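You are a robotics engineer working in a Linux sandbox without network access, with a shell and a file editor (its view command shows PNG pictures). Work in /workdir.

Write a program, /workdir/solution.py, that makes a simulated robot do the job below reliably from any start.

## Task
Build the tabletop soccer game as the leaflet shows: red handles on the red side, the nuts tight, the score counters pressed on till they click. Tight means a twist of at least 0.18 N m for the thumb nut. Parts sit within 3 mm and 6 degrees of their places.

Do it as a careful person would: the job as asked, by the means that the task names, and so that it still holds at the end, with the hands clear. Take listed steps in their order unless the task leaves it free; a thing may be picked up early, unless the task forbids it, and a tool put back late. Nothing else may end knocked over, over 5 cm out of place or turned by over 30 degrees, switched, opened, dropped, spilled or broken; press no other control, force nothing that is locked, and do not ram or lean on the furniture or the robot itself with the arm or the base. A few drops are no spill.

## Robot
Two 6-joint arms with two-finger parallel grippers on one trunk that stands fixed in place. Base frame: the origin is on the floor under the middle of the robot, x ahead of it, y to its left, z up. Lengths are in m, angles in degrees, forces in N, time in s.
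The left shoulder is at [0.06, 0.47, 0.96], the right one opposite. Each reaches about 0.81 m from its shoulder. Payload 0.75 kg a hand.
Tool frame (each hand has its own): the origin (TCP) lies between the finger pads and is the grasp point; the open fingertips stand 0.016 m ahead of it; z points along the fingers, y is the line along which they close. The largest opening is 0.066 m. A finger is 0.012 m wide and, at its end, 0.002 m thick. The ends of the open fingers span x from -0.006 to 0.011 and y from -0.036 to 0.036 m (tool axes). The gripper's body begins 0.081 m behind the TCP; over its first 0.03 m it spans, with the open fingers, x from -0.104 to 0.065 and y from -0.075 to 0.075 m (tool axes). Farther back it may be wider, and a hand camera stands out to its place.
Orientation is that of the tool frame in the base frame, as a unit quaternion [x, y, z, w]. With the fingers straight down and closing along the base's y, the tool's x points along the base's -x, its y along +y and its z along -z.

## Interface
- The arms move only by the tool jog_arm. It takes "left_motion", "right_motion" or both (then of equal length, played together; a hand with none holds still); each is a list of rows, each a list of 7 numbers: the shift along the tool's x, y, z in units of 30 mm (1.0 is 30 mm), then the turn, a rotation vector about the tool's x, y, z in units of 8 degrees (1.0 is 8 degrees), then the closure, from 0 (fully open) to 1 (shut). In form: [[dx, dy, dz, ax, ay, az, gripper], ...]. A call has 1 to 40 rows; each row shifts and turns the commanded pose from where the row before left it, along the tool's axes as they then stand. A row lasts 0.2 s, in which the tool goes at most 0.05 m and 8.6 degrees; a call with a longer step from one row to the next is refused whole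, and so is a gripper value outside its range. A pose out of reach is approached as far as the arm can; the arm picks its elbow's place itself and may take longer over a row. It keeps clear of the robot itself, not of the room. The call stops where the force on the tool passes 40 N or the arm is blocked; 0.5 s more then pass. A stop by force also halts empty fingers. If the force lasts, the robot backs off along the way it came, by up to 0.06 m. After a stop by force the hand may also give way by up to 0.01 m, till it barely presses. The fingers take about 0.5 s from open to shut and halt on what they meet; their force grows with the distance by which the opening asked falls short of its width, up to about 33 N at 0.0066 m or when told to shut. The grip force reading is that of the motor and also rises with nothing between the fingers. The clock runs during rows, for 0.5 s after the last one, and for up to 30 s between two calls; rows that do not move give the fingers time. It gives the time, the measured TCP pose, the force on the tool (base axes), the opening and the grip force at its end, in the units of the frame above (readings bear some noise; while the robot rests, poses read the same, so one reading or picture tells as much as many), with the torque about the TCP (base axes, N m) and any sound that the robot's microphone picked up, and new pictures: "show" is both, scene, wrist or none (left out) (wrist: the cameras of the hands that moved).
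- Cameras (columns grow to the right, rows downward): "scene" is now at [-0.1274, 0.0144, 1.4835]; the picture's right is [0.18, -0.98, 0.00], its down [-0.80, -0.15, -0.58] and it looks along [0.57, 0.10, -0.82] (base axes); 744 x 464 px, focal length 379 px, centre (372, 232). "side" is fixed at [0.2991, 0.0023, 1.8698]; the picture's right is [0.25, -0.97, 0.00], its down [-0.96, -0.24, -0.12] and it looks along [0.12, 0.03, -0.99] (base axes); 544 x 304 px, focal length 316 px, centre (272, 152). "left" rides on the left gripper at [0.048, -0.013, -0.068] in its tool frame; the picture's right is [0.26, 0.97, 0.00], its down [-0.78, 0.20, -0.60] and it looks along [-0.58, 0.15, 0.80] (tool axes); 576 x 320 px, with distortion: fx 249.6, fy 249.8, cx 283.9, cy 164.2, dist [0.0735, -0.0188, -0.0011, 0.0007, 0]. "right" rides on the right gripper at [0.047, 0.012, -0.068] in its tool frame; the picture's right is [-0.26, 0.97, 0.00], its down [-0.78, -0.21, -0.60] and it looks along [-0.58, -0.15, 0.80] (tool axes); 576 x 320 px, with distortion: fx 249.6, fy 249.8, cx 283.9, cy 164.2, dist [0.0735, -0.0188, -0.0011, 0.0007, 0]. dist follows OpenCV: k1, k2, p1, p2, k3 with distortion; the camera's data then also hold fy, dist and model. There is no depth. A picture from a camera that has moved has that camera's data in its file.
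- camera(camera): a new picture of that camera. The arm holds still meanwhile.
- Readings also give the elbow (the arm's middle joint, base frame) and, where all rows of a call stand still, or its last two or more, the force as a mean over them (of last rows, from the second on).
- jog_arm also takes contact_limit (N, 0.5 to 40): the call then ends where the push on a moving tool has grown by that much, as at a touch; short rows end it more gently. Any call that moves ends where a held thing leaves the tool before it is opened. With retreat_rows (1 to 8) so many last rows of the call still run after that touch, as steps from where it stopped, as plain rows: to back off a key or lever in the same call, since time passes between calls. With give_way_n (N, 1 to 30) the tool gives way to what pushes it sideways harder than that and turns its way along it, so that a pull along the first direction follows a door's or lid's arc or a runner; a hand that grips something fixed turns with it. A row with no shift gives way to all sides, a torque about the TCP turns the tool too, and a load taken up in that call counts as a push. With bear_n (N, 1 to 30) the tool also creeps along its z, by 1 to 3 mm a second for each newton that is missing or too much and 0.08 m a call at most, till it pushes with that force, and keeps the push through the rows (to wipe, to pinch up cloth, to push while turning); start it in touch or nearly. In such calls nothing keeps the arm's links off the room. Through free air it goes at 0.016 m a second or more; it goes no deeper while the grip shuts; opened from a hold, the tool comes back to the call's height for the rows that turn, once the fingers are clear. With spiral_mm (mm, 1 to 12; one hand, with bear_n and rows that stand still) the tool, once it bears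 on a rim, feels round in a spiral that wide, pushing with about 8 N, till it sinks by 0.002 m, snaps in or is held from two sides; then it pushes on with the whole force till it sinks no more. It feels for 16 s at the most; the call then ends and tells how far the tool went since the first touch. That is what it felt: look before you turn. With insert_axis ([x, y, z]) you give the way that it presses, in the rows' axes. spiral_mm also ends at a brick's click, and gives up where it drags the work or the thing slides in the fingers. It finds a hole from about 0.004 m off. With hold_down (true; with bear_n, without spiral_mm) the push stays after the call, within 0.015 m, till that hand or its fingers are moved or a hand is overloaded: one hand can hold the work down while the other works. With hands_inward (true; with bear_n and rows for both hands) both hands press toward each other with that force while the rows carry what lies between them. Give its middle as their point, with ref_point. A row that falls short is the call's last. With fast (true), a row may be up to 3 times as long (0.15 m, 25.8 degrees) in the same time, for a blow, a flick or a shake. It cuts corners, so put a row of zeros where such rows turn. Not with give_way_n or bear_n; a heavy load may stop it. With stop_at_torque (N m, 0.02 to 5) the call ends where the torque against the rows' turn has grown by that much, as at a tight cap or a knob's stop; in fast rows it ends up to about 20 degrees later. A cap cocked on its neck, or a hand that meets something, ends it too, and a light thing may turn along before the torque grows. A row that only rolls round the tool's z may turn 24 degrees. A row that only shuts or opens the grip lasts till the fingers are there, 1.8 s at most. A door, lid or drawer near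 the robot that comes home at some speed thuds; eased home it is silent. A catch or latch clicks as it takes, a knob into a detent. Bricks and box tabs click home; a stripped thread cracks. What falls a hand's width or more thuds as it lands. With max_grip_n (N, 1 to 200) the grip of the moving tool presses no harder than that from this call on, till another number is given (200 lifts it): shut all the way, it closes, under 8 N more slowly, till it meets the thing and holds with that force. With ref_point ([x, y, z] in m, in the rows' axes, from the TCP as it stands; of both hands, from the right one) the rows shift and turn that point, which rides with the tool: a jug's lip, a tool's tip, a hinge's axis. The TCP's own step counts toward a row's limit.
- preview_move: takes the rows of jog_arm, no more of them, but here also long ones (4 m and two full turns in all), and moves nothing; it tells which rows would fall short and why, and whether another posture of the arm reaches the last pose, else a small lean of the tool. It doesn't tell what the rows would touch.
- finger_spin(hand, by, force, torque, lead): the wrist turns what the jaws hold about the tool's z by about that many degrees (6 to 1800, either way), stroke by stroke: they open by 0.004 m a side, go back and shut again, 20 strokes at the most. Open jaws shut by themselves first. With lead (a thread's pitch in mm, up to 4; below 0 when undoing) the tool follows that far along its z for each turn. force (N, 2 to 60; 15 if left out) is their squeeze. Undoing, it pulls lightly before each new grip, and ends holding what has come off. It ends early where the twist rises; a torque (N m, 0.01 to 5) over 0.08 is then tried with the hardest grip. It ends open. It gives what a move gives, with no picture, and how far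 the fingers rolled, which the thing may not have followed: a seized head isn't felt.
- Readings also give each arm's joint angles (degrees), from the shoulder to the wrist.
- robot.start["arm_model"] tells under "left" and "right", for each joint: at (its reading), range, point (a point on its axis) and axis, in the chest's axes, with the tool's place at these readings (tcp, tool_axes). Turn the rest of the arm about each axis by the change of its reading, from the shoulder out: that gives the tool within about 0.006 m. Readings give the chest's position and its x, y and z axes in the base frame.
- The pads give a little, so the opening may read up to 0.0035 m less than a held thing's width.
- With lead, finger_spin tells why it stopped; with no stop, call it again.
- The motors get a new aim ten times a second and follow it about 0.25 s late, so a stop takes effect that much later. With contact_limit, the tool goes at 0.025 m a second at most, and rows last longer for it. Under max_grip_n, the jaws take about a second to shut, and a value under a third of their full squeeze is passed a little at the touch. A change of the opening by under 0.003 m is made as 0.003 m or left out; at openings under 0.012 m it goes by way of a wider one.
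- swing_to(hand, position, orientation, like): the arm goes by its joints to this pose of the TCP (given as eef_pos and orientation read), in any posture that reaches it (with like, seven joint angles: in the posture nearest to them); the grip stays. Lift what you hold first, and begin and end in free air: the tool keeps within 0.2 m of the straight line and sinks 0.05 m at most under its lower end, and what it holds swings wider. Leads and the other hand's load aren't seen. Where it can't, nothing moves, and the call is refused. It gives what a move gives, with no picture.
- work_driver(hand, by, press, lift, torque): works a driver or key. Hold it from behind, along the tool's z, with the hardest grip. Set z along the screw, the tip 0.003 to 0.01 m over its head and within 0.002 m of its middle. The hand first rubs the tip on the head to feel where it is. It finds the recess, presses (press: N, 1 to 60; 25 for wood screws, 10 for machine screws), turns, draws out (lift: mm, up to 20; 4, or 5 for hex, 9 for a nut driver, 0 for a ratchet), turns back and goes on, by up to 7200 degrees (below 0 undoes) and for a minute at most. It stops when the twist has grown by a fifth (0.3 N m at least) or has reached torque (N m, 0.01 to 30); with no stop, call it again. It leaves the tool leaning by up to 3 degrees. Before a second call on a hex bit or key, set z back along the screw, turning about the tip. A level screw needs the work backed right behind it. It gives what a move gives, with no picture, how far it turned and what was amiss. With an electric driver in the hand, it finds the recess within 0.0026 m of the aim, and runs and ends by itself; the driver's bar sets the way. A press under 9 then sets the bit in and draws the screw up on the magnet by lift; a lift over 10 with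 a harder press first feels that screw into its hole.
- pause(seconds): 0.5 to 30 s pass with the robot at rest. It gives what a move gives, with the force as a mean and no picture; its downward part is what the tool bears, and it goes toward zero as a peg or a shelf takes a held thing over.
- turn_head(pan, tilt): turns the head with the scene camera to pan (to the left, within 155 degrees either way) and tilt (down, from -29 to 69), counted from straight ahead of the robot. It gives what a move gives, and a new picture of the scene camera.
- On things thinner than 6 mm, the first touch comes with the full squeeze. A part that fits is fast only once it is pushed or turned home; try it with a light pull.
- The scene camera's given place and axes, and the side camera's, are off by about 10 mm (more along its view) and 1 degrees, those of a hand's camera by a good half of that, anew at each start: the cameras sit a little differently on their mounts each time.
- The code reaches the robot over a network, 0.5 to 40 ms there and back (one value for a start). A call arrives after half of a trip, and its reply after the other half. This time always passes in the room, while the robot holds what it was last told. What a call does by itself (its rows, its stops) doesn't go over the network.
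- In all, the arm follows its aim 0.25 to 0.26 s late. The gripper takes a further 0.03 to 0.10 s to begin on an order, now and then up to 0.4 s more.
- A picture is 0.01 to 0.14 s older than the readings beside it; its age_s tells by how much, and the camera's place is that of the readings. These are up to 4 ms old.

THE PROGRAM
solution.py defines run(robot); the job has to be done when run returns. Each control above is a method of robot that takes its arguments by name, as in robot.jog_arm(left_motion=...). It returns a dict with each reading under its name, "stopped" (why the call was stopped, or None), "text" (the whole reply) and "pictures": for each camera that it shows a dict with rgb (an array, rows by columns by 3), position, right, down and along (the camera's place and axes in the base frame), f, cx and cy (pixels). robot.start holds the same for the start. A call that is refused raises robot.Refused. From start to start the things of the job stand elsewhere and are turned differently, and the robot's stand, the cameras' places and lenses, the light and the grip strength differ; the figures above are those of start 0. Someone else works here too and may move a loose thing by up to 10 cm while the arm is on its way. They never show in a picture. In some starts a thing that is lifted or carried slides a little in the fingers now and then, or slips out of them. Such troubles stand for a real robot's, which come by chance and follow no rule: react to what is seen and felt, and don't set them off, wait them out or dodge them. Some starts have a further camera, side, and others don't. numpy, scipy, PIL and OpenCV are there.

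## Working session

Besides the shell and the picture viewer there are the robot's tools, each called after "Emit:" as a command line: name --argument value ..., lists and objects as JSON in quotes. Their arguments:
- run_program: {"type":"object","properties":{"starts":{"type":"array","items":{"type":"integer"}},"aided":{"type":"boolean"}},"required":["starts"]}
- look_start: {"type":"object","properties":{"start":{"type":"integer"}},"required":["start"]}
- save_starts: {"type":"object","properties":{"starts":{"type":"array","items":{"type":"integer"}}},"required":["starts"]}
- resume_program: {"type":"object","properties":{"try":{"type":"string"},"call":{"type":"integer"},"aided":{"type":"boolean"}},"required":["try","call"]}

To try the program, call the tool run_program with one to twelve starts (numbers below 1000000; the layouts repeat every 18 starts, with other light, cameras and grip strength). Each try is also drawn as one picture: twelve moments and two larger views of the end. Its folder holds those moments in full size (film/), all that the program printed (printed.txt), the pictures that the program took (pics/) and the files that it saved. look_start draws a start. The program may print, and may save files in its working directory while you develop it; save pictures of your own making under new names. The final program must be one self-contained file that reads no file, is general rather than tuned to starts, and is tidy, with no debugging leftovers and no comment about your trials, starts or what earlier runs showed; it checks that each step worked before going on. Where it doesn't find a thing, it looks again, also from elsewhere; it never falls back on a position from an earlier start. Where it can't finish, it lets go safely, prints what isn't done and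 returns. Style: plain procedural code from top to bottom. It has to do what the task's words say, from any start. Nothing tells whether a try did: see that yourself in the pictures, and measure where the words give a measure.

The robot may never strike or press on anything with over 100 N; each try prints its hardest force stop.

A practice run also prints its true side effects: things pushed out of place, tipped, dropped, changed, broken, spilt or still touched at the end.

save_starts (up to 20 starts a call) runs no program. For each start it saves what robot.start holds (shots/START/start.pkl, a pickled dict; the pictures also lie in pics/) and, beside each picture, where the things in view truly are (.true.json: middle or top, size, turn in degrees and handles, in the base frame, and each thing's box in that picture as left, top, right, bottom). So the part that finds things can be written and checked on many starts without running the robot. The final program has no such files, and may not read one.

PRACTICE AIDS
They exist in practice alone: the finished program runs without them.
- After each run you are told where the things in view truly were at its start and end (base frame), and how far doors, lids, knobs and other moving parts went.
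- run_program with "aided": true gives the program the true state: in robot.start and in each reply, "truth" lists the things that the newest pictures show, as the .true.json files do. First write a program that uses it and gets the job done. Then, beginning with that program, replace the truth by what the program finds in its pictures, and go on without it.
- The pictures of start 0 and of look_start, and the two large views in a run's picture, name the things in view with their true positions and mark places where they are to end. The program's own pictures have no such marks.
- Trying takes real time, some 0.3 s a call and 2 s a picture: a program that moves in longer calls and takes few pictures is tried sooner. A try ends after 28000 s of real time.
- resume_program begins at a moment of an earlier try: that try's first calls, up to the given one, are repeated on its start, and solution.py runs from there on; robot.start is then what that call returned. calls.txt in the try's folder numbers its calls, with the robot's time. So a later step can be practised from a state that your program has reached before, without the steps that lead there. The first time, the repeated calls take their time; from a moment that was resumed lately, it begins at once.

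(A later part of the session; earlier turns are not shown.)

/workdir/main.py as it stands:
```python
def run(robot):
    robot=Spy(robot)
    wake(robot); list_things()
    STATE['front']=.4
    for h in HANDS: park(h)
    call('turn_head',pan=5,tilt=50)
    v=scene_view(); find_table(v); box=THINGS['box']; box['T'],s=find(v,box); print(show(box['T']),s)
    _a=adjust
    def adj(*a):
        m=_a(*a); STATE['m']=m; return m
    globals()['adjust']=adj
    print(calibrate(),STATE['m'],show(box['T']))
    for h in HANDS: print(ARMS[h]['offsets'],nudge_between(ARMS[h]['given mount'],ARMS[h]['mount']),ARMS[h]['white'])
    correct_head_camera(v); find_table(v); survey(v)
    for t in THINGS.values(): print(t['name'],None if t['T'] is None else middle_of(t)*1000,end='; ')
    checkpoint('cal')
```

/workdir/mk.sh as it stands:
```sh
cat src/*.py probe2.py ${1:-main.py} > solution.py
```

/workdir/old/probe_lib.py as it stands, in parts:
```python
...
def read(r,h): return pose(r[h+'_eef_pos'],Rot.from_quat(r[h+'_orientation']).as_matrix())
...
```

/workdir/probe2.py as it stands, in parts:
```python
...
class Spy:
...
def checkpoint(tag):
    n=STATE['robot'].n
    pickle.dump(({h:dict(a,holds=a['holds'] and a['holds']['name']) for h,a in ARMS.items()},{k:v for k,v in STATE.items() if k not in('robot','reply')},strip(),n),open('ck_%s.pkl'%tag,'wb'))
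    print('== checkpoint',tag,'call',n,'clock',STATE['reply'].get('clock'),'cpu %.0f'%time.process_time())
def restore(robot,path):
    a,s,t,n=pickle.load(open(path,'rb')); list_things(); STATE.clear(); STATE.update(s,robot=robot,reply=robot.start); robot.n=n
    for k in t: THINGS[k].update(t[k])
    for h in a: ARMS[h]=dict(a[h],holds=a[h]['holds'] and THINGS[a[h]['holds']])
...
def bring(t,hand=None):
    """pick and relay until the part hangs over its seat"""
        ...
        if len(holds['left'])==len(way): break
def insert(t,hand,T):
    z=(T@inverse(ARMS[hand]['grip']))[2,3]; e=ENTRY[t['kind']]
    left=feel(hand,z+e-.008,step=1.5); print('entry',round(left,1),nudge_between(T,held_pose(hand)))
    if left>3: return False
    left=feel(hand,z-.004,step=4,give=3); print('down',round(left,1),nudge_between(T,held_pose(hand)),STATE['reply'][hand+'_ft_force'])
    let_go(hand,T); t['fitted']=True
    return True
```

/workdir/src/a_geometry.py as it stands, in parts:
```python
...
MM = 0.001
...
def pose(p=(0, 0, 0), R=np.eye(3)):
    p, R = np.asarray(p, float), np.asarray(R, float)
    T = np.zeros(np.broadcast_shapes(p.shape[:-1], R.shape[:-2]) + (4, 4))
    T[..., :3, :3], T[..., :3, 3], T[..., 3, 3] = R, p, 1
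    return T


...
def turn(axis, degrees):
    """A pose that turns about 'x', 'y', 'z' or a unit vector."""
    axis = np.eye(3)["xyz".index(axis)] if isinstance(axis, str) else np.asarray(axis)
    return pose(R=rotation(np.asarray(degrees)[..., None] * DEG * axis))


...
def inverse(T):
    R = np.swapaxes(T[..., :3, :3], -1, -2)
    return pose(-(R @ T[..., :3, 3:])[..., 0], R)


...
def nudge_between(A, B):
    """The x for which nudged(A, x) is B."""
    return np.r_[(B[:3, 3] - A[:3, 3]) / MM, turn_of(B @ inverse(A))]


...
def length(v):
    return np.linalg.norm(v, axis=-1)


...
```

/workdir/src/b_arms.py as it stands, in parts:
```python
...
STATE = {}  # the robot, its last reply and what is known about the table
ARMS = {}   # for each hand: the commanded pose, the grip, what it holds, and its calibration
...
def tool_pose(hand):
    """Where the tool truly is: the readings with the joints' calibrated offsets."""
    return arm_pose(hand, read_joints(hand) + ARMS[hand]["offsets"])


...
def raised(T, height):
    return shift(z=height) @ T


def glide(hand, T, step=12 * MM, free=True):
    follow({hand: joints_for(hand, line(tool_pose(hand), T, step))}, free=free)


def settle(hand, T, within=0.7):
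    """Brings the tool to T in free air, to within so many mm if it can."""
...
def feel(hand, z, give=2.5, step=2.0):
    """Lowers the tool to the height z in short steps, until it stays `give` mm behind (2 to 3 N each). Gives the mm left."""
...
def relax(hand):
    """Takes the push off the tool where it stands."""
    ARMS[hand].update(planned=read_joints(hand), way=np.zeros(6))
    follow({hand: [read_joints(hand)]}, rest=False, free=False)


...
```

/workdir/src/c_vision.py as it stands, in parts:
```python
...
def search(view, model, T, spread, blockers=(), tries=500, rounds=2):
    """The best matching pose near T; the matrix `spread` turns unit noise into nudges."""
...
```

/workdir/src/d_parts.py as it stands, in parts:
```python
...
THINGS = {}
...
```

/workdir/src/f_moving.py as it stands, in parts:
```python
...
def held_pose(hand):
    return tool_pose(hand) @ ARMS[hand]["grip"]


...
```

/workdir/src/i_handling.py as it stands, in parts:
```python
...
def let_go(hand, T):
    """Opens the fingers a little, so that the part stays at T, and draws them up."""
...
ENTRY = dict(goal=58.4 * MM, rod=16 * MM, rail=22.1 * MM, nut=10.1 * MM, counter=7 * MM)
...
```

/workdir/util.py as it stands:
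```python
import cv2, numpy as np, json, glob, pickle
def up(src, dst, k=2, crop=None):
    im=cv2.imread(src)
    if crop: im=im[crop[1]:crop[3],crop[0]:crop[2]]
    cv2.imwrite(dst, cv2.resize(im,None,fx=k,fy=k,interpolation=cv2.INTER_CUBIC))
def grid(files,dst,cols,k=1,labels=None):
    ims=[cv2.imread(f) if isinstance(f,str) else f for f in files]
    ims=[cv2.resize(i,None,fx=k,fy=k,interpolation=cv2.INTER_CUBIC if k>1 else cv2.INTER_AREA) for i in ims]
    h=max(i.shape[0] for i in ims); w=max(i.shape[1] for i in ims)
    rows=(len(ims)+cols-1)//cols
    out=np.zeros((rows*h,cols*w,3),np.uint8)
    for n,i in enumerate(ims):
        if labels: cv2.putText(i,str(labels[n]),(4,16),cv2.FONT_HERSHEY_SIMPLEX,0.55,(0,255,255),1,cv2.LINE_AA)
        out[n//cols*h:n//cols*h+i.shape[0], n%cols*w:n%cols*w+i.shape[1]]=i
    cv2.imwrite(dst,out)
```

Emit:
resume_program --try "019_start14" --call 111

```text
start 14: the program ran to its end; ended at 267 s after 8 calls; force stops 0; side effects: none; picture: runs/020_start14/film.png
truly, at the start (base frame, m): soccer game box middle [0.445, 0.08, 0.784], turned -90.0 degrees; red keeper rod middle [0.413, 0.375, 0.787], turned -99.0 degrees; blue striker rod middle [0.43, 0.48, 0.787], turned -99.0 degrees; red striker rod middle [0.404, 0.32, 0.787], turned -99.0 degrees; blue keeper rod middle [0.421, 0.426, 0.787], turned -99.0 degrees; red goal middle [0.533, -0.221, 0.783], turned -18.0 degrees; top rail middle [0.435, -0.298, 0.762], turned 0.0 degrees; blue goal middle [0.429, -0.226, 0.783], turned 99.0 degrees; top rail middle [0.435, -0.352, 0.762], turned 0.0 degrees; red score counter middle [0.351, -0.126, 0.756], turned 101.0 degrees; thumb nut middle [0.57, -0.147, 0.755], turned -90.0 degrees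; thumb nut middle [0.51, -0.147, 0.755], turned -90.0 degrees; blue score counter middle [0.291, -0.231, 0.756], turned -7.0 degrees; thumb nut middle [0.61, -0.303, 0.749], turned -121.0 degrees; thumb nut middle [0.335, -0.195, 0.755], turned -98.0 degrees; soccer parts board middle [0.435, -0.25, 0.748], turned -90.0 degrees
truly, at the end (base frame, m): soccer game box middle [0.337, 0.085, 0.784], turned -91.0 degrees; red keeper rod middle [0.413, 0.375, 0.787], turned -99.0 degrees; blue striker rod middle [0.43, 0.48, 0.787], turned -99.0 degrees; red striker rod middle [0.404, 0.32, 0.787], turned -99.0 degrees; blue keeper rod middle [0.421, 0.426, 0.787], turned -99.0 degrees; red goal middle [0.533, -0.221, 0.783], turned -18.0 degrees; top rail middle [0.435, -0.298, 0.762], turned 0.0 degrees; blue goal middle [0.336, -0.05, 0.786], turned 89.0 degrees; top rail middle [0.435, -0.352, 0.762], turned 0.0 degrees; red score counter middle [0.351, -0.126, 0.756], turned 101.0 degrees; thumb nut middle [0.57, -0.147, 0.755], turned -90.0 degrees; thumb nut middle [0.51, -0.147, 0.755], turned -90.0 degrees; blue score counter middle [0.291, -0.231, 0.756], turned -9.0 degrees; thumb nut middle [0.61, -0.303, 0.749], turned -121.0 degrees; thumb nut middle [0.335, -0.195, 0.755], turned -98.0 degrees; soccer parts board middle [0.435, -0.25, 0.748], turned -90.0 degrees
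start [ 2.   1.9 62.7 -0.2  0.2 -0.5] [-0.7, -1.8, -0.5] 248.2
   [112 jog_arm] stopped in row 3 (right hand): it sank and bears again, or is held from two sides; the commanded pose is now the measured one ['the right tool went since the first touch: [0.0056, -0.0008, -0.0539]', 'stopped in row 3 (right hand): it sank and bears again, or is held from two sides; the commanded pose is now the measured one']
spiral [ 4.5  6.5 -1.   0.5  3.   1.3] [4.8, 5.7, 5.5] 256.4
   [113 pause] None []
pause [ 4.6  6.7 -1.   0.7  2.9  1.2] [3.6, 5.9, 5.4] 257.9
open [ 4.7  6.8 -0.9  0.7  2.9  1.2] [-1.0, -1.3, 0.2] 259.9
regain [ 5.   6.6 -0.9  0.5  2.8  1.1] [0.3, -0.6, 0.0] 260.6
up [6.  8.3 6.5 0.9 2.6 1. ] [0.3, 1.3, -0.4] 262.2
up [ 7.1  9.4 12.8  0.9  2.5  0.9] [3.9, 5.5, -0.9] 263.7
up [ 7.3  9.  19.1  0.8  2.4  0.8] [0.2, 1.2, -0.7] 265.3
up [ 6.8  8.9 50.1  0.9  2.3  0.9] [1.4, 2.4, -0.7] 267.2
```

```bash
cd /workdir
cat >> src/i_handling.py <<'EOF'


def height_over(hand, T):
    """How far (mm) the held part is above the pose T."""
    return (tool_pose(hand) - T @ inverse(ARMS[hand]["grip"]))[2, 3] / MM


def enter(hand, T, depth):
    """Lowers the part `depth` mm into its seat. Where it stands up on the rim, it is tried again beside the spots that failed."""
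    arm, kind = ARMS[hand], ARMS[hand]["holds"]["kind"]
    play = dict(goal=(0.5, 1), rod=(2, 9)).get(kind, (0.8, 0.8))
    spots = np.mgrid[-4:4.1:0.25, -4:4.1:0.25, :1].reshape(3, -1).T
    hope = np.exp(-length(spots) / 0.8)
    for attempt in range(12):
        twist = (0, 0, 0.4, -0.4)[attempt % 4] * (kind == "rail")
        rim = raised(T @ pose(spots[hope.argmax()] * MM) @ turn("z", twist), ENTRY[kind]) @ inverse(arm["grip"])
        settle(hand, raised(rim, 3 * MM), 0.6)
        left = feel(hand, rim[2, 3] - (depth + 2) * MM, step=1.5)
        landed = (inverse(T) @ held_pose(hand))[:3, 3] / MM
        print("  try", spots[hope.argmax()][:2], "landed", landed.round(1), "left", round(left, 1), nudge_between(T, held_pose(hand))[3:].round(1))  # DEV
        if left < 2:
            return True
        hope *= 1 - 0.9 * np.exp(-0.5 * np.square((spots - landed)[:, :2] / play).sum(1))
        relax(hand)
        glide(hand, raised(tool_pose(hand), 3 * MM))
    return False
EOF
python3 - <<'EOF'
s=open('probe2.py').read()
a=s.index('def insert(t,hand,T):')
s=s[:a]+'''def insert(t,hand,T):
    z=(T@inverse(ARMS[hand]['grip']))[2,3]
    if not enter(hand,T,dict(goal=5,rod=8,rail=15)[t['kind']]): return False
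    left=feel(hand,z-.004,step=4,give=3); print('down',round(left,1),nudge_between(T,held_pose(hand)),STATE['reply'][hand+'_ft_force'])
    let_go(hand,T); t['fitted']=True
    return True
'''
open('probe2.py','w').write(s)
EOF
cat > m_x.py <<'EOF'
def run(robot):
    robot=Spy(robot)
    restore(robot,'/workdir/runs/016_start14/ck_box.pkl')
    for n in ('blue goal','red goal','red keeper rod','blue keeper rod','red striker rod','blue striker rod'):
        t=THINGS[n]; hand,T=bring(t)
        if not insert(t,hand,T): return
        checkpoint(n.replace(' ','_'))
    t=THINGS['rail 1']; hand,T=bring(t); checkpoint('over_rail')
    insert(t,hand,T)
EOF
sh mk.sh m_x.py
```

```text
(no output)
```

Emit:
resume_program --try "016_start14" --call 88

```text
start 14: the program ran to its end; ended at 963 s after 560 calls; force stops 0; side effects: mg rail1 is still touched; picture: runs/021_start14/film.png
truly, at the start (base frame, m): soccer game box middle [0.445, 0.08, 0.784], turned -90.0 degrees; red keeper rod middle [0.413, 0.375, 0.787], turned -99.0 degrees; blue striker rod middle [0.43, 0.48, 0.787], turned -99.0 degrees; red striker rod middle [0.404, 0.32, 0.787], turned -99.0 degrees; blue keeper rod middle [0.421, 0.426, 0.787], turned -99.0 degrees; red goal middle [0.533, -0.221, 0.783], turned -18.0 degrees; top rail middle [0.435, -0.298, 0.762], turned 0.0 degrees; blue goal middle [0.429, -0.226, 0.783], turned 99.0 degrees; top rail middle [0.435, -0.352, 0.762], turned 0.0 degrees; red score counter middle [0.351, -0.126, 0.756], turned 101.0 degrees; thumb nut middle [0.57, -0.147, 0.755], turned -90.0 degrees; thumb nut middle [0.51, -0.147, 0.755], turned -90.0 degrees; blue score counter middle [0.291, -0.231, 0.756], turned -7.0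 degrees; thumb nut middle [0.61, -0.303, 0.749], turned -121.0 degrees; thumb nut middle [0.335, -0.195, 0.755], turned -98.0 degrees; soccer parts board middle [0.435, -0.25, 0.748], turned -90.0 degrees
truly, at the end (base frame, m): soccer game box middle [0.334, 0.089, 0.784], turned -92.0 degrees; red keeper rod middle [0.317, 0.182, 0.785], turned -92.0 degrees; blue striker rod middle [0.359, 0.118, 0.785], turned 88.0 degrees; red striker rod middle [0.314, 0.058, 0.785], turned -92.0 degrees; blue keeper rod middle [0.353, -0.008, 0.785], turned 88.0 degrees; red goal middle [0.337, 0.233, 0.785], turned -92.0 degrees; top rail middle [0.435, -0.298, 0.762], turned 0.0 degrees; blue goal middle [0.281, -0.121, 0.767], turned 109.0 degrees; top rail middle [0.255, 0.088, 0.838], turned 88.0 degrees; red score counter middle [0.351, -0.126, 0.756], turned 102.0 degrees; thumb nut middle [0.57, -0.147, 0.755], turned -90.0 degrees; thumb nut middle [0.51, -0.147, 0.755], turned -90.0 degrees; blue score counter middle [0.291, -0.231, 0.756], turned 36.0 degrees; thumb nut middle [0.61, -0.303, 0.749], turned -121.0 degrees; thumb nut middle [0.335, -0.195, 0.755], turned -98.0 degrees; rod rack middle [0.42, 0.4, 0.772], turned -99.0 degrees
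-0.1  0.  -0.  -0. ]
  lined up [ 0.9 -0.5  0.5 -0.1 -0.  -0.1]
    feel 0.3/1 0.4/2 0.0/1 0.9/3 1.0/2 0.6/2 0.5/2 0.7/2 drift [ 0.4 -0.9]
  try [0. 0.] landed [-1.  -0.7  6.7] left 0.7 [ 0.2 -0.1  0.1]
    feel 0.3/2 0.4/3 3.7/14 drift [0.6 0.2]
down 3.7 [ 1.34 -0.82 -0.34  0.3  -0.19 -0.01] [-3.1, 4.9, 13.6]
== checkpoint blue_striker_rod call 503 clock 778.0 cpu 20
look rail 1 [(np.float32(0.67), np.float64(0.87)), (np.float32(0.65), np.float64(0.77))] [ 5.7  6.   4.7 26.6  2.4  0.6] (443.2 -350.5 759.0 yaw 1.2 tilt 5.1)
plan rail 1 right 0.1 7 10 (253.5 89.7 806.4 yaw 89.0 tilt 0.0) True
hover rail 1 0.74 0.9 [ 0.6  1.6 -2.8  0.1 -1.9 -1. ]
  down [ 0.  -0.4  0.1  0.   0.1  0.2]
  shut 0.019 [0.9, 0.4, -0.4]
  in hand 0.73 0.81 [-0.2  0.7  1.  -3.1 -0.7  0.6]
  base 0.45 0.55 [ 0.4  2.8 -0.6 -0.1 -0.2 -0.3]
  in hand 0.7 0.89 [-0.1 -0.9  1.   3.8 -0.4 -0.7]
  base 0.45 0.54 [-0.1  0.1 -0.3 -0.  -0.1 -0.1]
  lined up [-0.5  0.6 -1.6  0.1 -0.2  0.2]
== checkpoint over_rail call 526 clock 831.2 cpu 22
    feel 0.0/-0 0.3/2 1.5/2 1.3/2 1.9/11 3.4/12 drift [0.2 0.5]
  try [0. 0.] landed [ 0.3  0.7 21.6] left 16.5 [-0.  0.  0.]
    feel -0.3/2 0.3/3 1.3/9 2.7/10 drift [-0.1 -0.7]
  try [ 0.   -0.25] landed [-0.6 -0.4 21.7] left 16.6 [-0.2 -0.1  0. ]
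    feel -0.3/1 -1.0/2 -0.3/4 1.1/9 2.4/11 3.7/14 drift [0.4 0.5]
  try [ 0.5 -0.5] landed [ 1.5 -1.  21.5] left 16.4 [0.3 0.2 0.4]
    feel 0.4/11 1.8/10 3.3/12 drift [0.1 1. ]
  try [0. 0.] landed [ 1.  -0.9 21.7] left 16.6 [ 0.3 -0.2 -0.5]
    feel -2.4/1 -1.0/3 0.4/9 1.9/10 3.4/13 drift [0.5 0.8]
  try [0. 0.] landed [ 1.6 -1.7 21.5] left 16.4 [ 0.4 -0.3 -0.1]
    feel -1.9/3 -0.5/1 0.7/3 2.1/6 3.5/6 drift [ 0.1 -0.1]
  try [0. 0.] landed [ 0.1 -0.3 21.4] left 16.3 [0.1 0.  0.1]
    feel -1.0/1 0.3/2 1.0/2 2.3/5 3.6/11 drift [-0.3 -0.2]
  try [-1.  1.] landed [-1.6  1.2 21.6] left 16.5 [-0.2  0.2  0.4]
    feel -1.7/-1 -0.4/0 0.6/9 2.0/7 3.0/3 drift [0.7 0.5]
  try [1.5 1. ] landed [ 2.   0.5 21. ] left 15.9 [-0.  -0.2 -0.3]
    feel 0.5/1 1.7/2 0.4/2 1.6/2 2.5/3 drift [-0.3  0.9]
  try [0.   1.75] landed [ 0.5  2.4 22. ] left 16.9 [-0.1 -0.2 -0.1]
    feel 0.8/1 1.2/0 1.5/2 2.9/3 drift [-0.2 -0. ]
  try [-1.  -1.5] landed [-0.8 -0.7 22.1] left 17.0 [-0.1  0.1  0.4]
    feel 0.9/1 1.9/2 3.3/7 drift [-0.3 -0.6]
  try [-0.5   1.25] landed [-1.   1.8 21.3] left 16.2 [-0.2  0.2  0.4]
    feel -0.0/1 1.2/1 0.8/2 1.0/2 2.1/3 3.6/7 drift [0.1 0.3]
  try [-0.5 -2. ] landed [-0.6 -2.4 21.6] left 16.5 [-0.   0.1 -0.5]
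```

```bash
cd /workdir && ls && ls runs | tail -8 && wc -l src/*.py probe2.py m_x.py main.py dev.py
```

```text
cache
cal14.pkl
dev.py
geo.py
m_box.py
m_x.py
main.py
mk.sh
mkcache.py
old
pics
probe2.py
runs
shapefit.py
shots
solution.py
src
start0
t.py
t_box.py
t_plan.py
t_survey.py
truth.py
util.py
v
vv.py
zoom.py
014_start0
015_start0
016_start14
017_start14
018_start14
019_start14
020_start14
021_start14
  139 src/a_geometry.py
  229 src/b_arms.py
  254 src/c_vision.py
  192 src/d_parts.py
  124 src/e_seeing.py
  188 src/f_moving.py
   90 src/g_box.py
  138 src/h_planning.py
  163 src/i_handling.py
   58 probe2.py
    9 m_x.py
   16 main.py
   44 dev.py
 1644 total
```

```bash
cd /workdir && cat src/a_geometry.py src/b_arms.py
```

```text
import cv2
import numpy as np
from scipy.optimize import least_squares
from scipy.spatial import ConvexHull
from scipy.spatial.transform import Rotation

MM = 0.001
DEG = np.pi / 180
UP = np.array([0.0, 0.0, 1.0])


# ---------------------------------------------------------------- poses (4 x 4 matrices, also in stacks)

def pose(p=(0, 0, 0), R=np.eye(3)):
    p, R = np.asarray(p, float), np.asarray(R, float)
    T = np.zeros(np.broadcast_shapes(p.shape[:-1], R.shape[:-2]) + (4, 4))
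    T[..., :3, :3], T[..., :3, 3], T[..., 3, 3] = R, p, 1
    return T


def rotation(vector):
    vector = np.asarray(vector, float)
    return Rotation.from_rotvec(vector.reshape(-1, 3)).as_matrix().reshape(vector.shape[:-1] + (3, 3))


def turn(axis, degrees):
    """A pose that turns about 'x', 'y', 'z' or a unit vector."""
    axis = np.eye(3)["xyz".index(axis)] if isinstance(axis, str) else np.asarray(axis)
    return pose(R=rotation(np.asarray(degrees)[..., None] * DEG * axis))


def shift(x=0.0, y=0.0, z=0.0):
    return pose(np.stack(np.broadcast_arrays(x, y, z), -1))


def inverse(T):
    R = np.swapaxes(T[..., :3, :3], -1, -2)
    return pose(-(R @ T[..., :3, 3:])[..., 0], R)


def apply(T, points):
    """Points (n x 3) under a pose, or under each pose of a stack."""
    points = np.asarray(points, float)
    if points.ndim == 1:
        return T[..., :3, :3] @ points + T[..., :3, 3]
    return points @ np.swapaxes(T[..., :3, :3], -1, -2) + T[..., None, :3, 3]


def turn_of(T):
    """The rotation vector of a pose, in degrees."""
    return Rotation.from_matrix(T[:3, :3]).as_rotvec() / DEG


def nudged(T, x):
    """T shifted by x[:3] (mm) and turned about its own origin by x[3:] (degrees), both in the outer axes."""
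    x = np.asarray(x, float)
    return pose(T[..., :3, 3] + x[..., :3] * MM, rotation(x[..., 3:] * DEG) @ T[..., :3, :3])


def nudge_between(A, B):
    """The x for which nudged(A, x) is B."""
    return np.r_[(B[:3, 3] - A[:3, 3]) / MM, turn_of(B @ inverse(A))]


def yaw_of(T):
    return np.arctan2(T[..., 1, 0], T[..., 0, 0]) / DEG


def wrapped(degrees):
    return (degrees + 180) % 360 - 180


def length(v):
    return np.linalg.norm(v, axis=-1)


def ramp(x, zero_at, one_at):
    return np.clip((x - zero_at) / (one_at - zero_at), 0, 1)


# ---------------------------------------------------------------- solids made of coloured convex pieces (mm)

def block(x0, x1, y0, y1, z0, z1):
    return np.array([[x, y, z] for x in (x0, x1) for y in (y0, y1) for z in (z0, z1)], float)


def prism(outline, axis, start, end):
    return np.array([np.insert(np.array(p, float), axis, t) for p in outline for t in (start, end)])


def lathe(profile, axis=2, at=(0, 0, 0), sides=16):
    """A turned piece; the profile lists (place along the axis, radius)."""
    angles = np.arange(sides) * 2 * np.pi / sides
    return np.array([np.insert([r * np.cos(a), r * np.sin(a)], axis, h) for h, r in profile for a in angles]) + at


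def solid(pieces, step=2.0):
    """Face planes, corners and points along the edges of a list of (colour, corners)."""
    planes, first, corners, marks = [], [], [], []
    for _, points in pieces:
        points = np.asarray(points, float) * MM
        hull = ConvexHull(points)
        faces, face = np.unique(np.round(hull.equations, 6) + 0.0, axis=0, return_inverse=True)
        face = face.ravel()
        first.append(len(planes))
        planes += list(faces)
        corners.append(points[hull.vertices])
        for s, neighbours in enumerate(hull.neighbors):
            for j, t in enumerate(neighbours):
                n1, n2 = faces[face[s], :3], faces[face[t], :3]
                a, b = points[np.delete(hull.simplices[s], j)]
                span = length(b - a)
                if t > s and n1 @ n2 < 0.9999 and span > 0.5 * MM:
                    count = max(1, round(span / MM / step))
                    along = (np.arange(count)[:, None] + 0.5) / count
                    marks.append(np.c_[a + (b - a) * along, np.tile(np.r_[(b - a) / span, n1, n2], (count, 1))])
    marks = np.vstack(marks)
    return dict(planes=np.array(planes, np.float32), first=np.array(first), corners=corners,
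                colours=np.array([COLOURS.index(c) for c, _ in pieces] + [-1]),
                p=marks[:, :3], tangent=marks[:, 3:6], n1=marks[:, 6:9], n2=marks[:, 9:])


def cast(model, C, rays):
    """Depth, colour and face normal met by camera rays; C is the solid's pose in the camera."""
    planes = model["planes"]
    slope = planes[:, :3] @ (rays @ C[:3, :3]).T.astype(np.float32)
    slope[np.abs(slope) < 1e-9] = 1e-9
    t = -(planes[:, :3] @ inverse(C)[:3, 3] + planes[:, 3]).astype(np.float32)[:, None] / slope
    entries = np.where(slope < 0, t, -np.inf)
    near = np.maximum.reduceat(entries, model["first"])
    far = np.minimum.reduceat(np.where(slope > 0, t, np.inf), model["first"])
    near = np.where((near <= far) & (near > 0), near, np.inf)
    piece, depth = near.argmin(0), near.min(0)
    owner = np.searchsorted(model["first"], np.arange(len(planes)), "right") - 1
    face = np.where(owner[:, None] == piece, entries, -np.inf).argmax(0)
    return depth, model["colours"][np.where(np.isfinite(depth), piece, -1)], planes[face, :3]


COLOURS = ["red", "blue", "yellow", "green", "brown", "tan", "cream", "black", "other"]


# ---------------------------------------------------------------- the arms

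TABLE = 0.74
HANDS = ("left", "right")
SIDE = {"left": 1, "right": -1}
OPEN = 0.066
UPPER_ARM, FOREARM, WRIST_TO_TCP = np.hypot(0.06, 0.3), 0.3, 0.2
ELBOW_BEND = np.arctan2(0.06, 0.3) / DEG

STATE = {}  # the robot, its last reply and what is known about the table
ARMS = {}   # for each hand: the commanded pose, the grip, what it holds, and its calibration


def shoulder(hand):
    return np.array([0.06, 0.47 * SIDE[hand], 0.96])


def arm_pose(hand, q):
    """The tool's pose at the six moving joints' angles."""
    q = np.asarray(q, float)
    T = pose(shoulder(hand)) @ turn("z", q[..., 0]) @ turn("y", q[..., 1]) @ shift(0.06, 0, 0.3) @ turn("y", q[..., 2])
    return T @ shift(z=FOREARM) @ turn("z", q[..., 3]) @ turn("y", q[..., 4]) @ turn("z", q[..., 5]) @ shift(z=WRIST_TO_TCP)


def arm_joints(hand, T):
    """The joint angles for a pose of the tool; beyond reach, those of the stretched arm."""
    wrist = T[..., :3, 3] - WRIST_TO_TCP * T[..., :3, 2] - shoulder(hand)
    d = np.clip(length(wrist), 0.1, UPPER_ARM + FOREARM - 1e-6)
    swing = np.arctan2(wrist[..., 1], wrist[..., 0]) / DEG
    slope = np.arccos(wrist[..., 2] / length(wrist))
    upper = (slope - np.arccos((UPPER_ARM ** 2 + d * d - FOREARM ** 2) / (2 * UPPER_ARM * d))) / DEG - ELBOW_BEND
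    fore = (slope + np.arccos((FOREARM ** 2 + d * d - UPPER_ARM ** 2) / (2 * FOREARM * d))) / DEG
    M = inverse(turn("z", swing) @ turn("y", fore)) @ T
    return np.stack([swing, upper, fore - upper, np.arctan2(M[..., 1, 2], M[..., 0, 2]) / DEG,
                     np.arccos(M[..., 2, 2].clip(-1, 1)) / DEG, np.arctan2(M[..., 2, 1], -M[..., 2, 0]) / DEG], -1)


def strain(hand, T):
    """0 for a comfortable posture, more near the arm's limits, infinite beyond them."""
    q = arm_joints(hand, T)
    margins = np.stack([(64 - q[..., 1]) / 15, (q[..., 2] - 24) / 30, (165 - q[..., 2]) / 15, (115 - np.abs(q[..., 3])) / 40,
                        (q[..., 4] - 14) / 16, (120 - q[..., 4]) / 12, (166 - np.abs(q[..., 5])) / 25], -1)
    return np.where(margins.min(-1) > 0, np.square(1 - margins.clip(0, 1)).sum(-1), np.inf)


def call(control, **arguments):
    STATE["reply"] = getattr(STATE["robot"], control)(**arguments)
    return STATE["reply"]


def read_pose(hand):
    reply = STATE["reply"]
    return pose(reply[hand + "_eef_pos"], Rotation.from_quat(reply[hand + "_orientation"]).as_matrix())


def read_joints(hand):
    return arm_joints(hand, read_pose(hand))


def opening(hand):
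    return STATE["reply"][hand + "_opening"]


def tool_pose(hand):
    """Where the tool truly is: the readings with the joints' calibrated offsets."""
    return arm_pose(hand, read_joints(hand) + ARMS[hand]["offsets"])


def joints_for(hand, T):
    """The readings at which the tool truly is at T."""
    return arm_joints(hand, T) - ARMS[hand]["offsets"]


def lags(hand, q):
    """Reading minus command of each joint (friction and weight) while its angle grows, and while it shrinks."""
    out = length(apply(arm_pose(hand, q), [0, 0, -0.1])[:2] - shoulder(hand)[:2])
    usual = [[-0.16, 0.2, -0.2, -0.3, -0.15, -0.2], [0.24, 0.2 + 4.4 * out, 0.95, 0.22, 0.4, 0.25]]
    return usual + ARMS[hand]["trim"]


def commands_for(hand, path, rest):
    """Commands that lead each joint through its friction along the path; at rest they lie amid the dead band."""
    arm, commands = ARMS[hand], []
    for q in path:
        moving = np.abs(q - arm["planned"]) > 0.04
        arm["way"] = np.where(moving, np.sign(q - arm["planned"]), arm["way"])
        arm["planned"] = np.where(moving, q, arm["planned"])
        growing, shrinking = lags(hand, q)
        middle = arm["planned"] - (growing + shrinking) / 2
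        commands.append(middle + arm["way"] * (shrinking - growing) / 2)
    if rest:
        commands += [commands[-1]] * 3 + [middle]
    return arm_pose(hand, commands)


def rows_between(A, B, count, closure):
    D = inverse(A) @ B
    steps = [np.eye(4)] + [pose(D[:3, 3] * k / count, rotation(turn_of(D) * DEG * k / count)) for k in range(1, count + 1)]
    steps = [inverse(a) @ b for a, b in zip(steps, steps[1:])]
    return [[*(S[:3, 3] / 0.03), *(turn_of(S) / 8), closure] for S in steps]


def lose_aim(hand):
    """After a control has moved the hand by itself, the command is only known to lie near the reading."""
    q = read_joints(hand)
    ARMS[hand].update(aim=arm_pose(hand, q - lags(hand, q).mean(0)), planned=q, way=np.zeros(6), lost=True)


def command(aims, **options):
    """Plays commanded poses, equally many for each hand given."""
    rows = {hand: [] for hand in aims}
    for step in zip(*aims.values()):
        moves = [inverse(ARMS[hand]["aim"]) @ T for hand, T in zip(aims, step)]
        count = int(max(max(length(D[:3, 3]) / 0.045, length(turn_of(D)) / 8) for D in moves)) + 1
        for hand, T in zip(aims, step):
            rows[hand] += rows_between(ARMS[hand]["aim"], T, count, ARMS[hand]["closure"])
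            ARMS[hand]["aim"] = T
    for first in range(0, len(rows[hand]), 40):
        reply = call("jog_arm", **{hand + "_motion": rows[hand][first:first + 40] for hand in aims}, **options)
        if reply["stopped"] or "short" in reply["text"]:
            for hand in aims:
                lose_aim(hand)
            raise RuntimeError("the arm was stopped: %s" % (reply["stopped"] or "a row fell short"))


def follow(paths, rest=True, free=True):
    """Leads the hands along paths of joint readings. Free moves teach how far the joints lag."""
    before = {hand: read_joints(hand) for hand in paths}
    for hand in paths:
        if rest:
            ARMS[hand]["planned"] = before[hand]
    command({hand: commands_for(hand, path, rest) for hand, path in paths.items()})
    for hand, path in paths.items():
        arm = ARMS[hand]
        if free:
            miss = (read_joints(hand) - arm["planned"]).clip(-0.7, 0.7) * (np.abs(arm["planned"] - before[hand]) > 0.04)
            arm["trim"] = (arm["trim"] + miss * np.where(arm["way"] == [[1], [-1]], 0.7, 0.2)).clip(-2.5, 2.5)
        if rest:
            arm["way"] = np.zeros(6)


def eased(count):
    """Shares of a way that begin and end slowly."""
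    u = np.arange(1, count + 1) / count
    return (u + u * u * (3 - 2 * u)) / 2


def line(A, B, step=12 * MM):
    """Poses along the straight way from A to B."""
    x = nudge_between(A, B)
    return nudged(A, eased(int(max(length(x[:3]) * MM / step, length(x[3:]) / 4)) + 1)[:, None] * x)


def raised(T, height):
    return shift(z=height) @ T


def glide(hand, T, step=12 * MM, free=True):
    follow({hand: joints_for(hand, line(tool_pose(hand), T, step))}, free=free)


def settle(hand, T, within=0.7):
    """Brings the tool to T in free air, to within so many mm if it can."""
    for _ in range(4):
        glide(hand, T)
        miss = nudge_between(tool_pose(hand), T)
        if length(miss[:3]) < within and length(miss[3:]) < 0.4 * within:
            break


def feel(hand, z, give=2.5, step=2.0):
    """Lowers the tool to the height z in short steps, until it stays `give` mm behind (2 to 3 N each). Gives the mm left."""
    start = tool_pose(hand)
    ARMS[hand]["planned"] = read_joints(hand)
    trace = []  # DEV
    for height in np.linspace(start[2, 3], z, int(abs(start[2, 3] - z) / MM / step) + 2)[1:]:
        follow({hand: [joints_for(hand, raised(start, height - start[2, 3]))]}, rest=False, free=False)
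        trace.append("%.1f/%.0f" % ((tool_pose(hand)[2, 3] - height) / MM, STATE["reply"][hand + "_ft_force"][2]))  # DEV
        if tool_pose(hand)[2, 3] - height > give * MM:
            break
    print("    feel", *trace[-8:], "drift", nudge_between(start, tool_pose(hand))[:2].round(1))  # DEV
    return (tool_pose(hand)[2, 3] - z) / MM


def relax(hand):
    """Takes the push off the tool where it stands."""
    ARMS[hand].update(planned=read_joints(hand), way=np.zeros(6))
    follow({hand: [read_joints(hand)]}, rest=False, free=False)


def set_opening(hand, width, force=200):
    ARMS[hand]["closure"] = float(np.clip(1 - width / OPEN, 0, 1))
    command({hand: [ARMS[hand]["aim"]] * 4}, max_grip_n=force)


def regain_aim(hand):
    """In free air: tells the arm to be where it is, so that its command is known again."""
    if ARMS[hand]["lost"]:
        q = read_joints(hand)
        T = arm_pose(hand, q - lags(hand, q).mean(0))
        call("swing_to", hand=hand, position=list(T[:3, 3]), orientation=list(Rotation.from_matrix(T[:3, :3]).as_quat()),
             like=list(STATE["reply"][hand + "_joint angles"]))
        ARMS[hand].update(aim=T, planned=q, lost=False)


def sweep(hand, A, B, fineness=1):
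    """Joint angles along the way by the joints from tool pose A to B."""
    a, b = arm_joints(hand, A), arm_joints(hand, B)
    way = length(np.diff(arm_pose(hand, np.linspace(a, b, 9))[:, :3, 3], axis=0)).sum()
    return a + eased(int(fineness * max(way / 0.03, np.abs(b - a).max() / 6)) + 1)[:, None] * (b - a)


def pointing(heading, tilt, roll=0.0):
    """The tool's turn with the fingers leaning by `tilt` toward `heading`, then rolled about their own axis."""
    return turn("z", heading) @ turn("y", 180 - np.asarray(tilt)) @ turn("z", roll)


def wake(robot):
    STATE.clear()
    STATE.update(robot=robot, reply=robot.start)
    for hand in HANDS:
        lens = view_of(robot.start["pictures"][hand])
        mount = inverse(read_pose(hand)) @ lens["T"]
        ARMS[hand] = {"offsets": np.zeros(6), "trim": np.zeros((2, 6)), "given mount": mount, "mount": mount,
                      "lens": dict(K=lens["K"], hidden=lens["hidden"]), "closure": 0.0, "holds": None}
        lose_aim(hand)
        regain_aim(hand)
```

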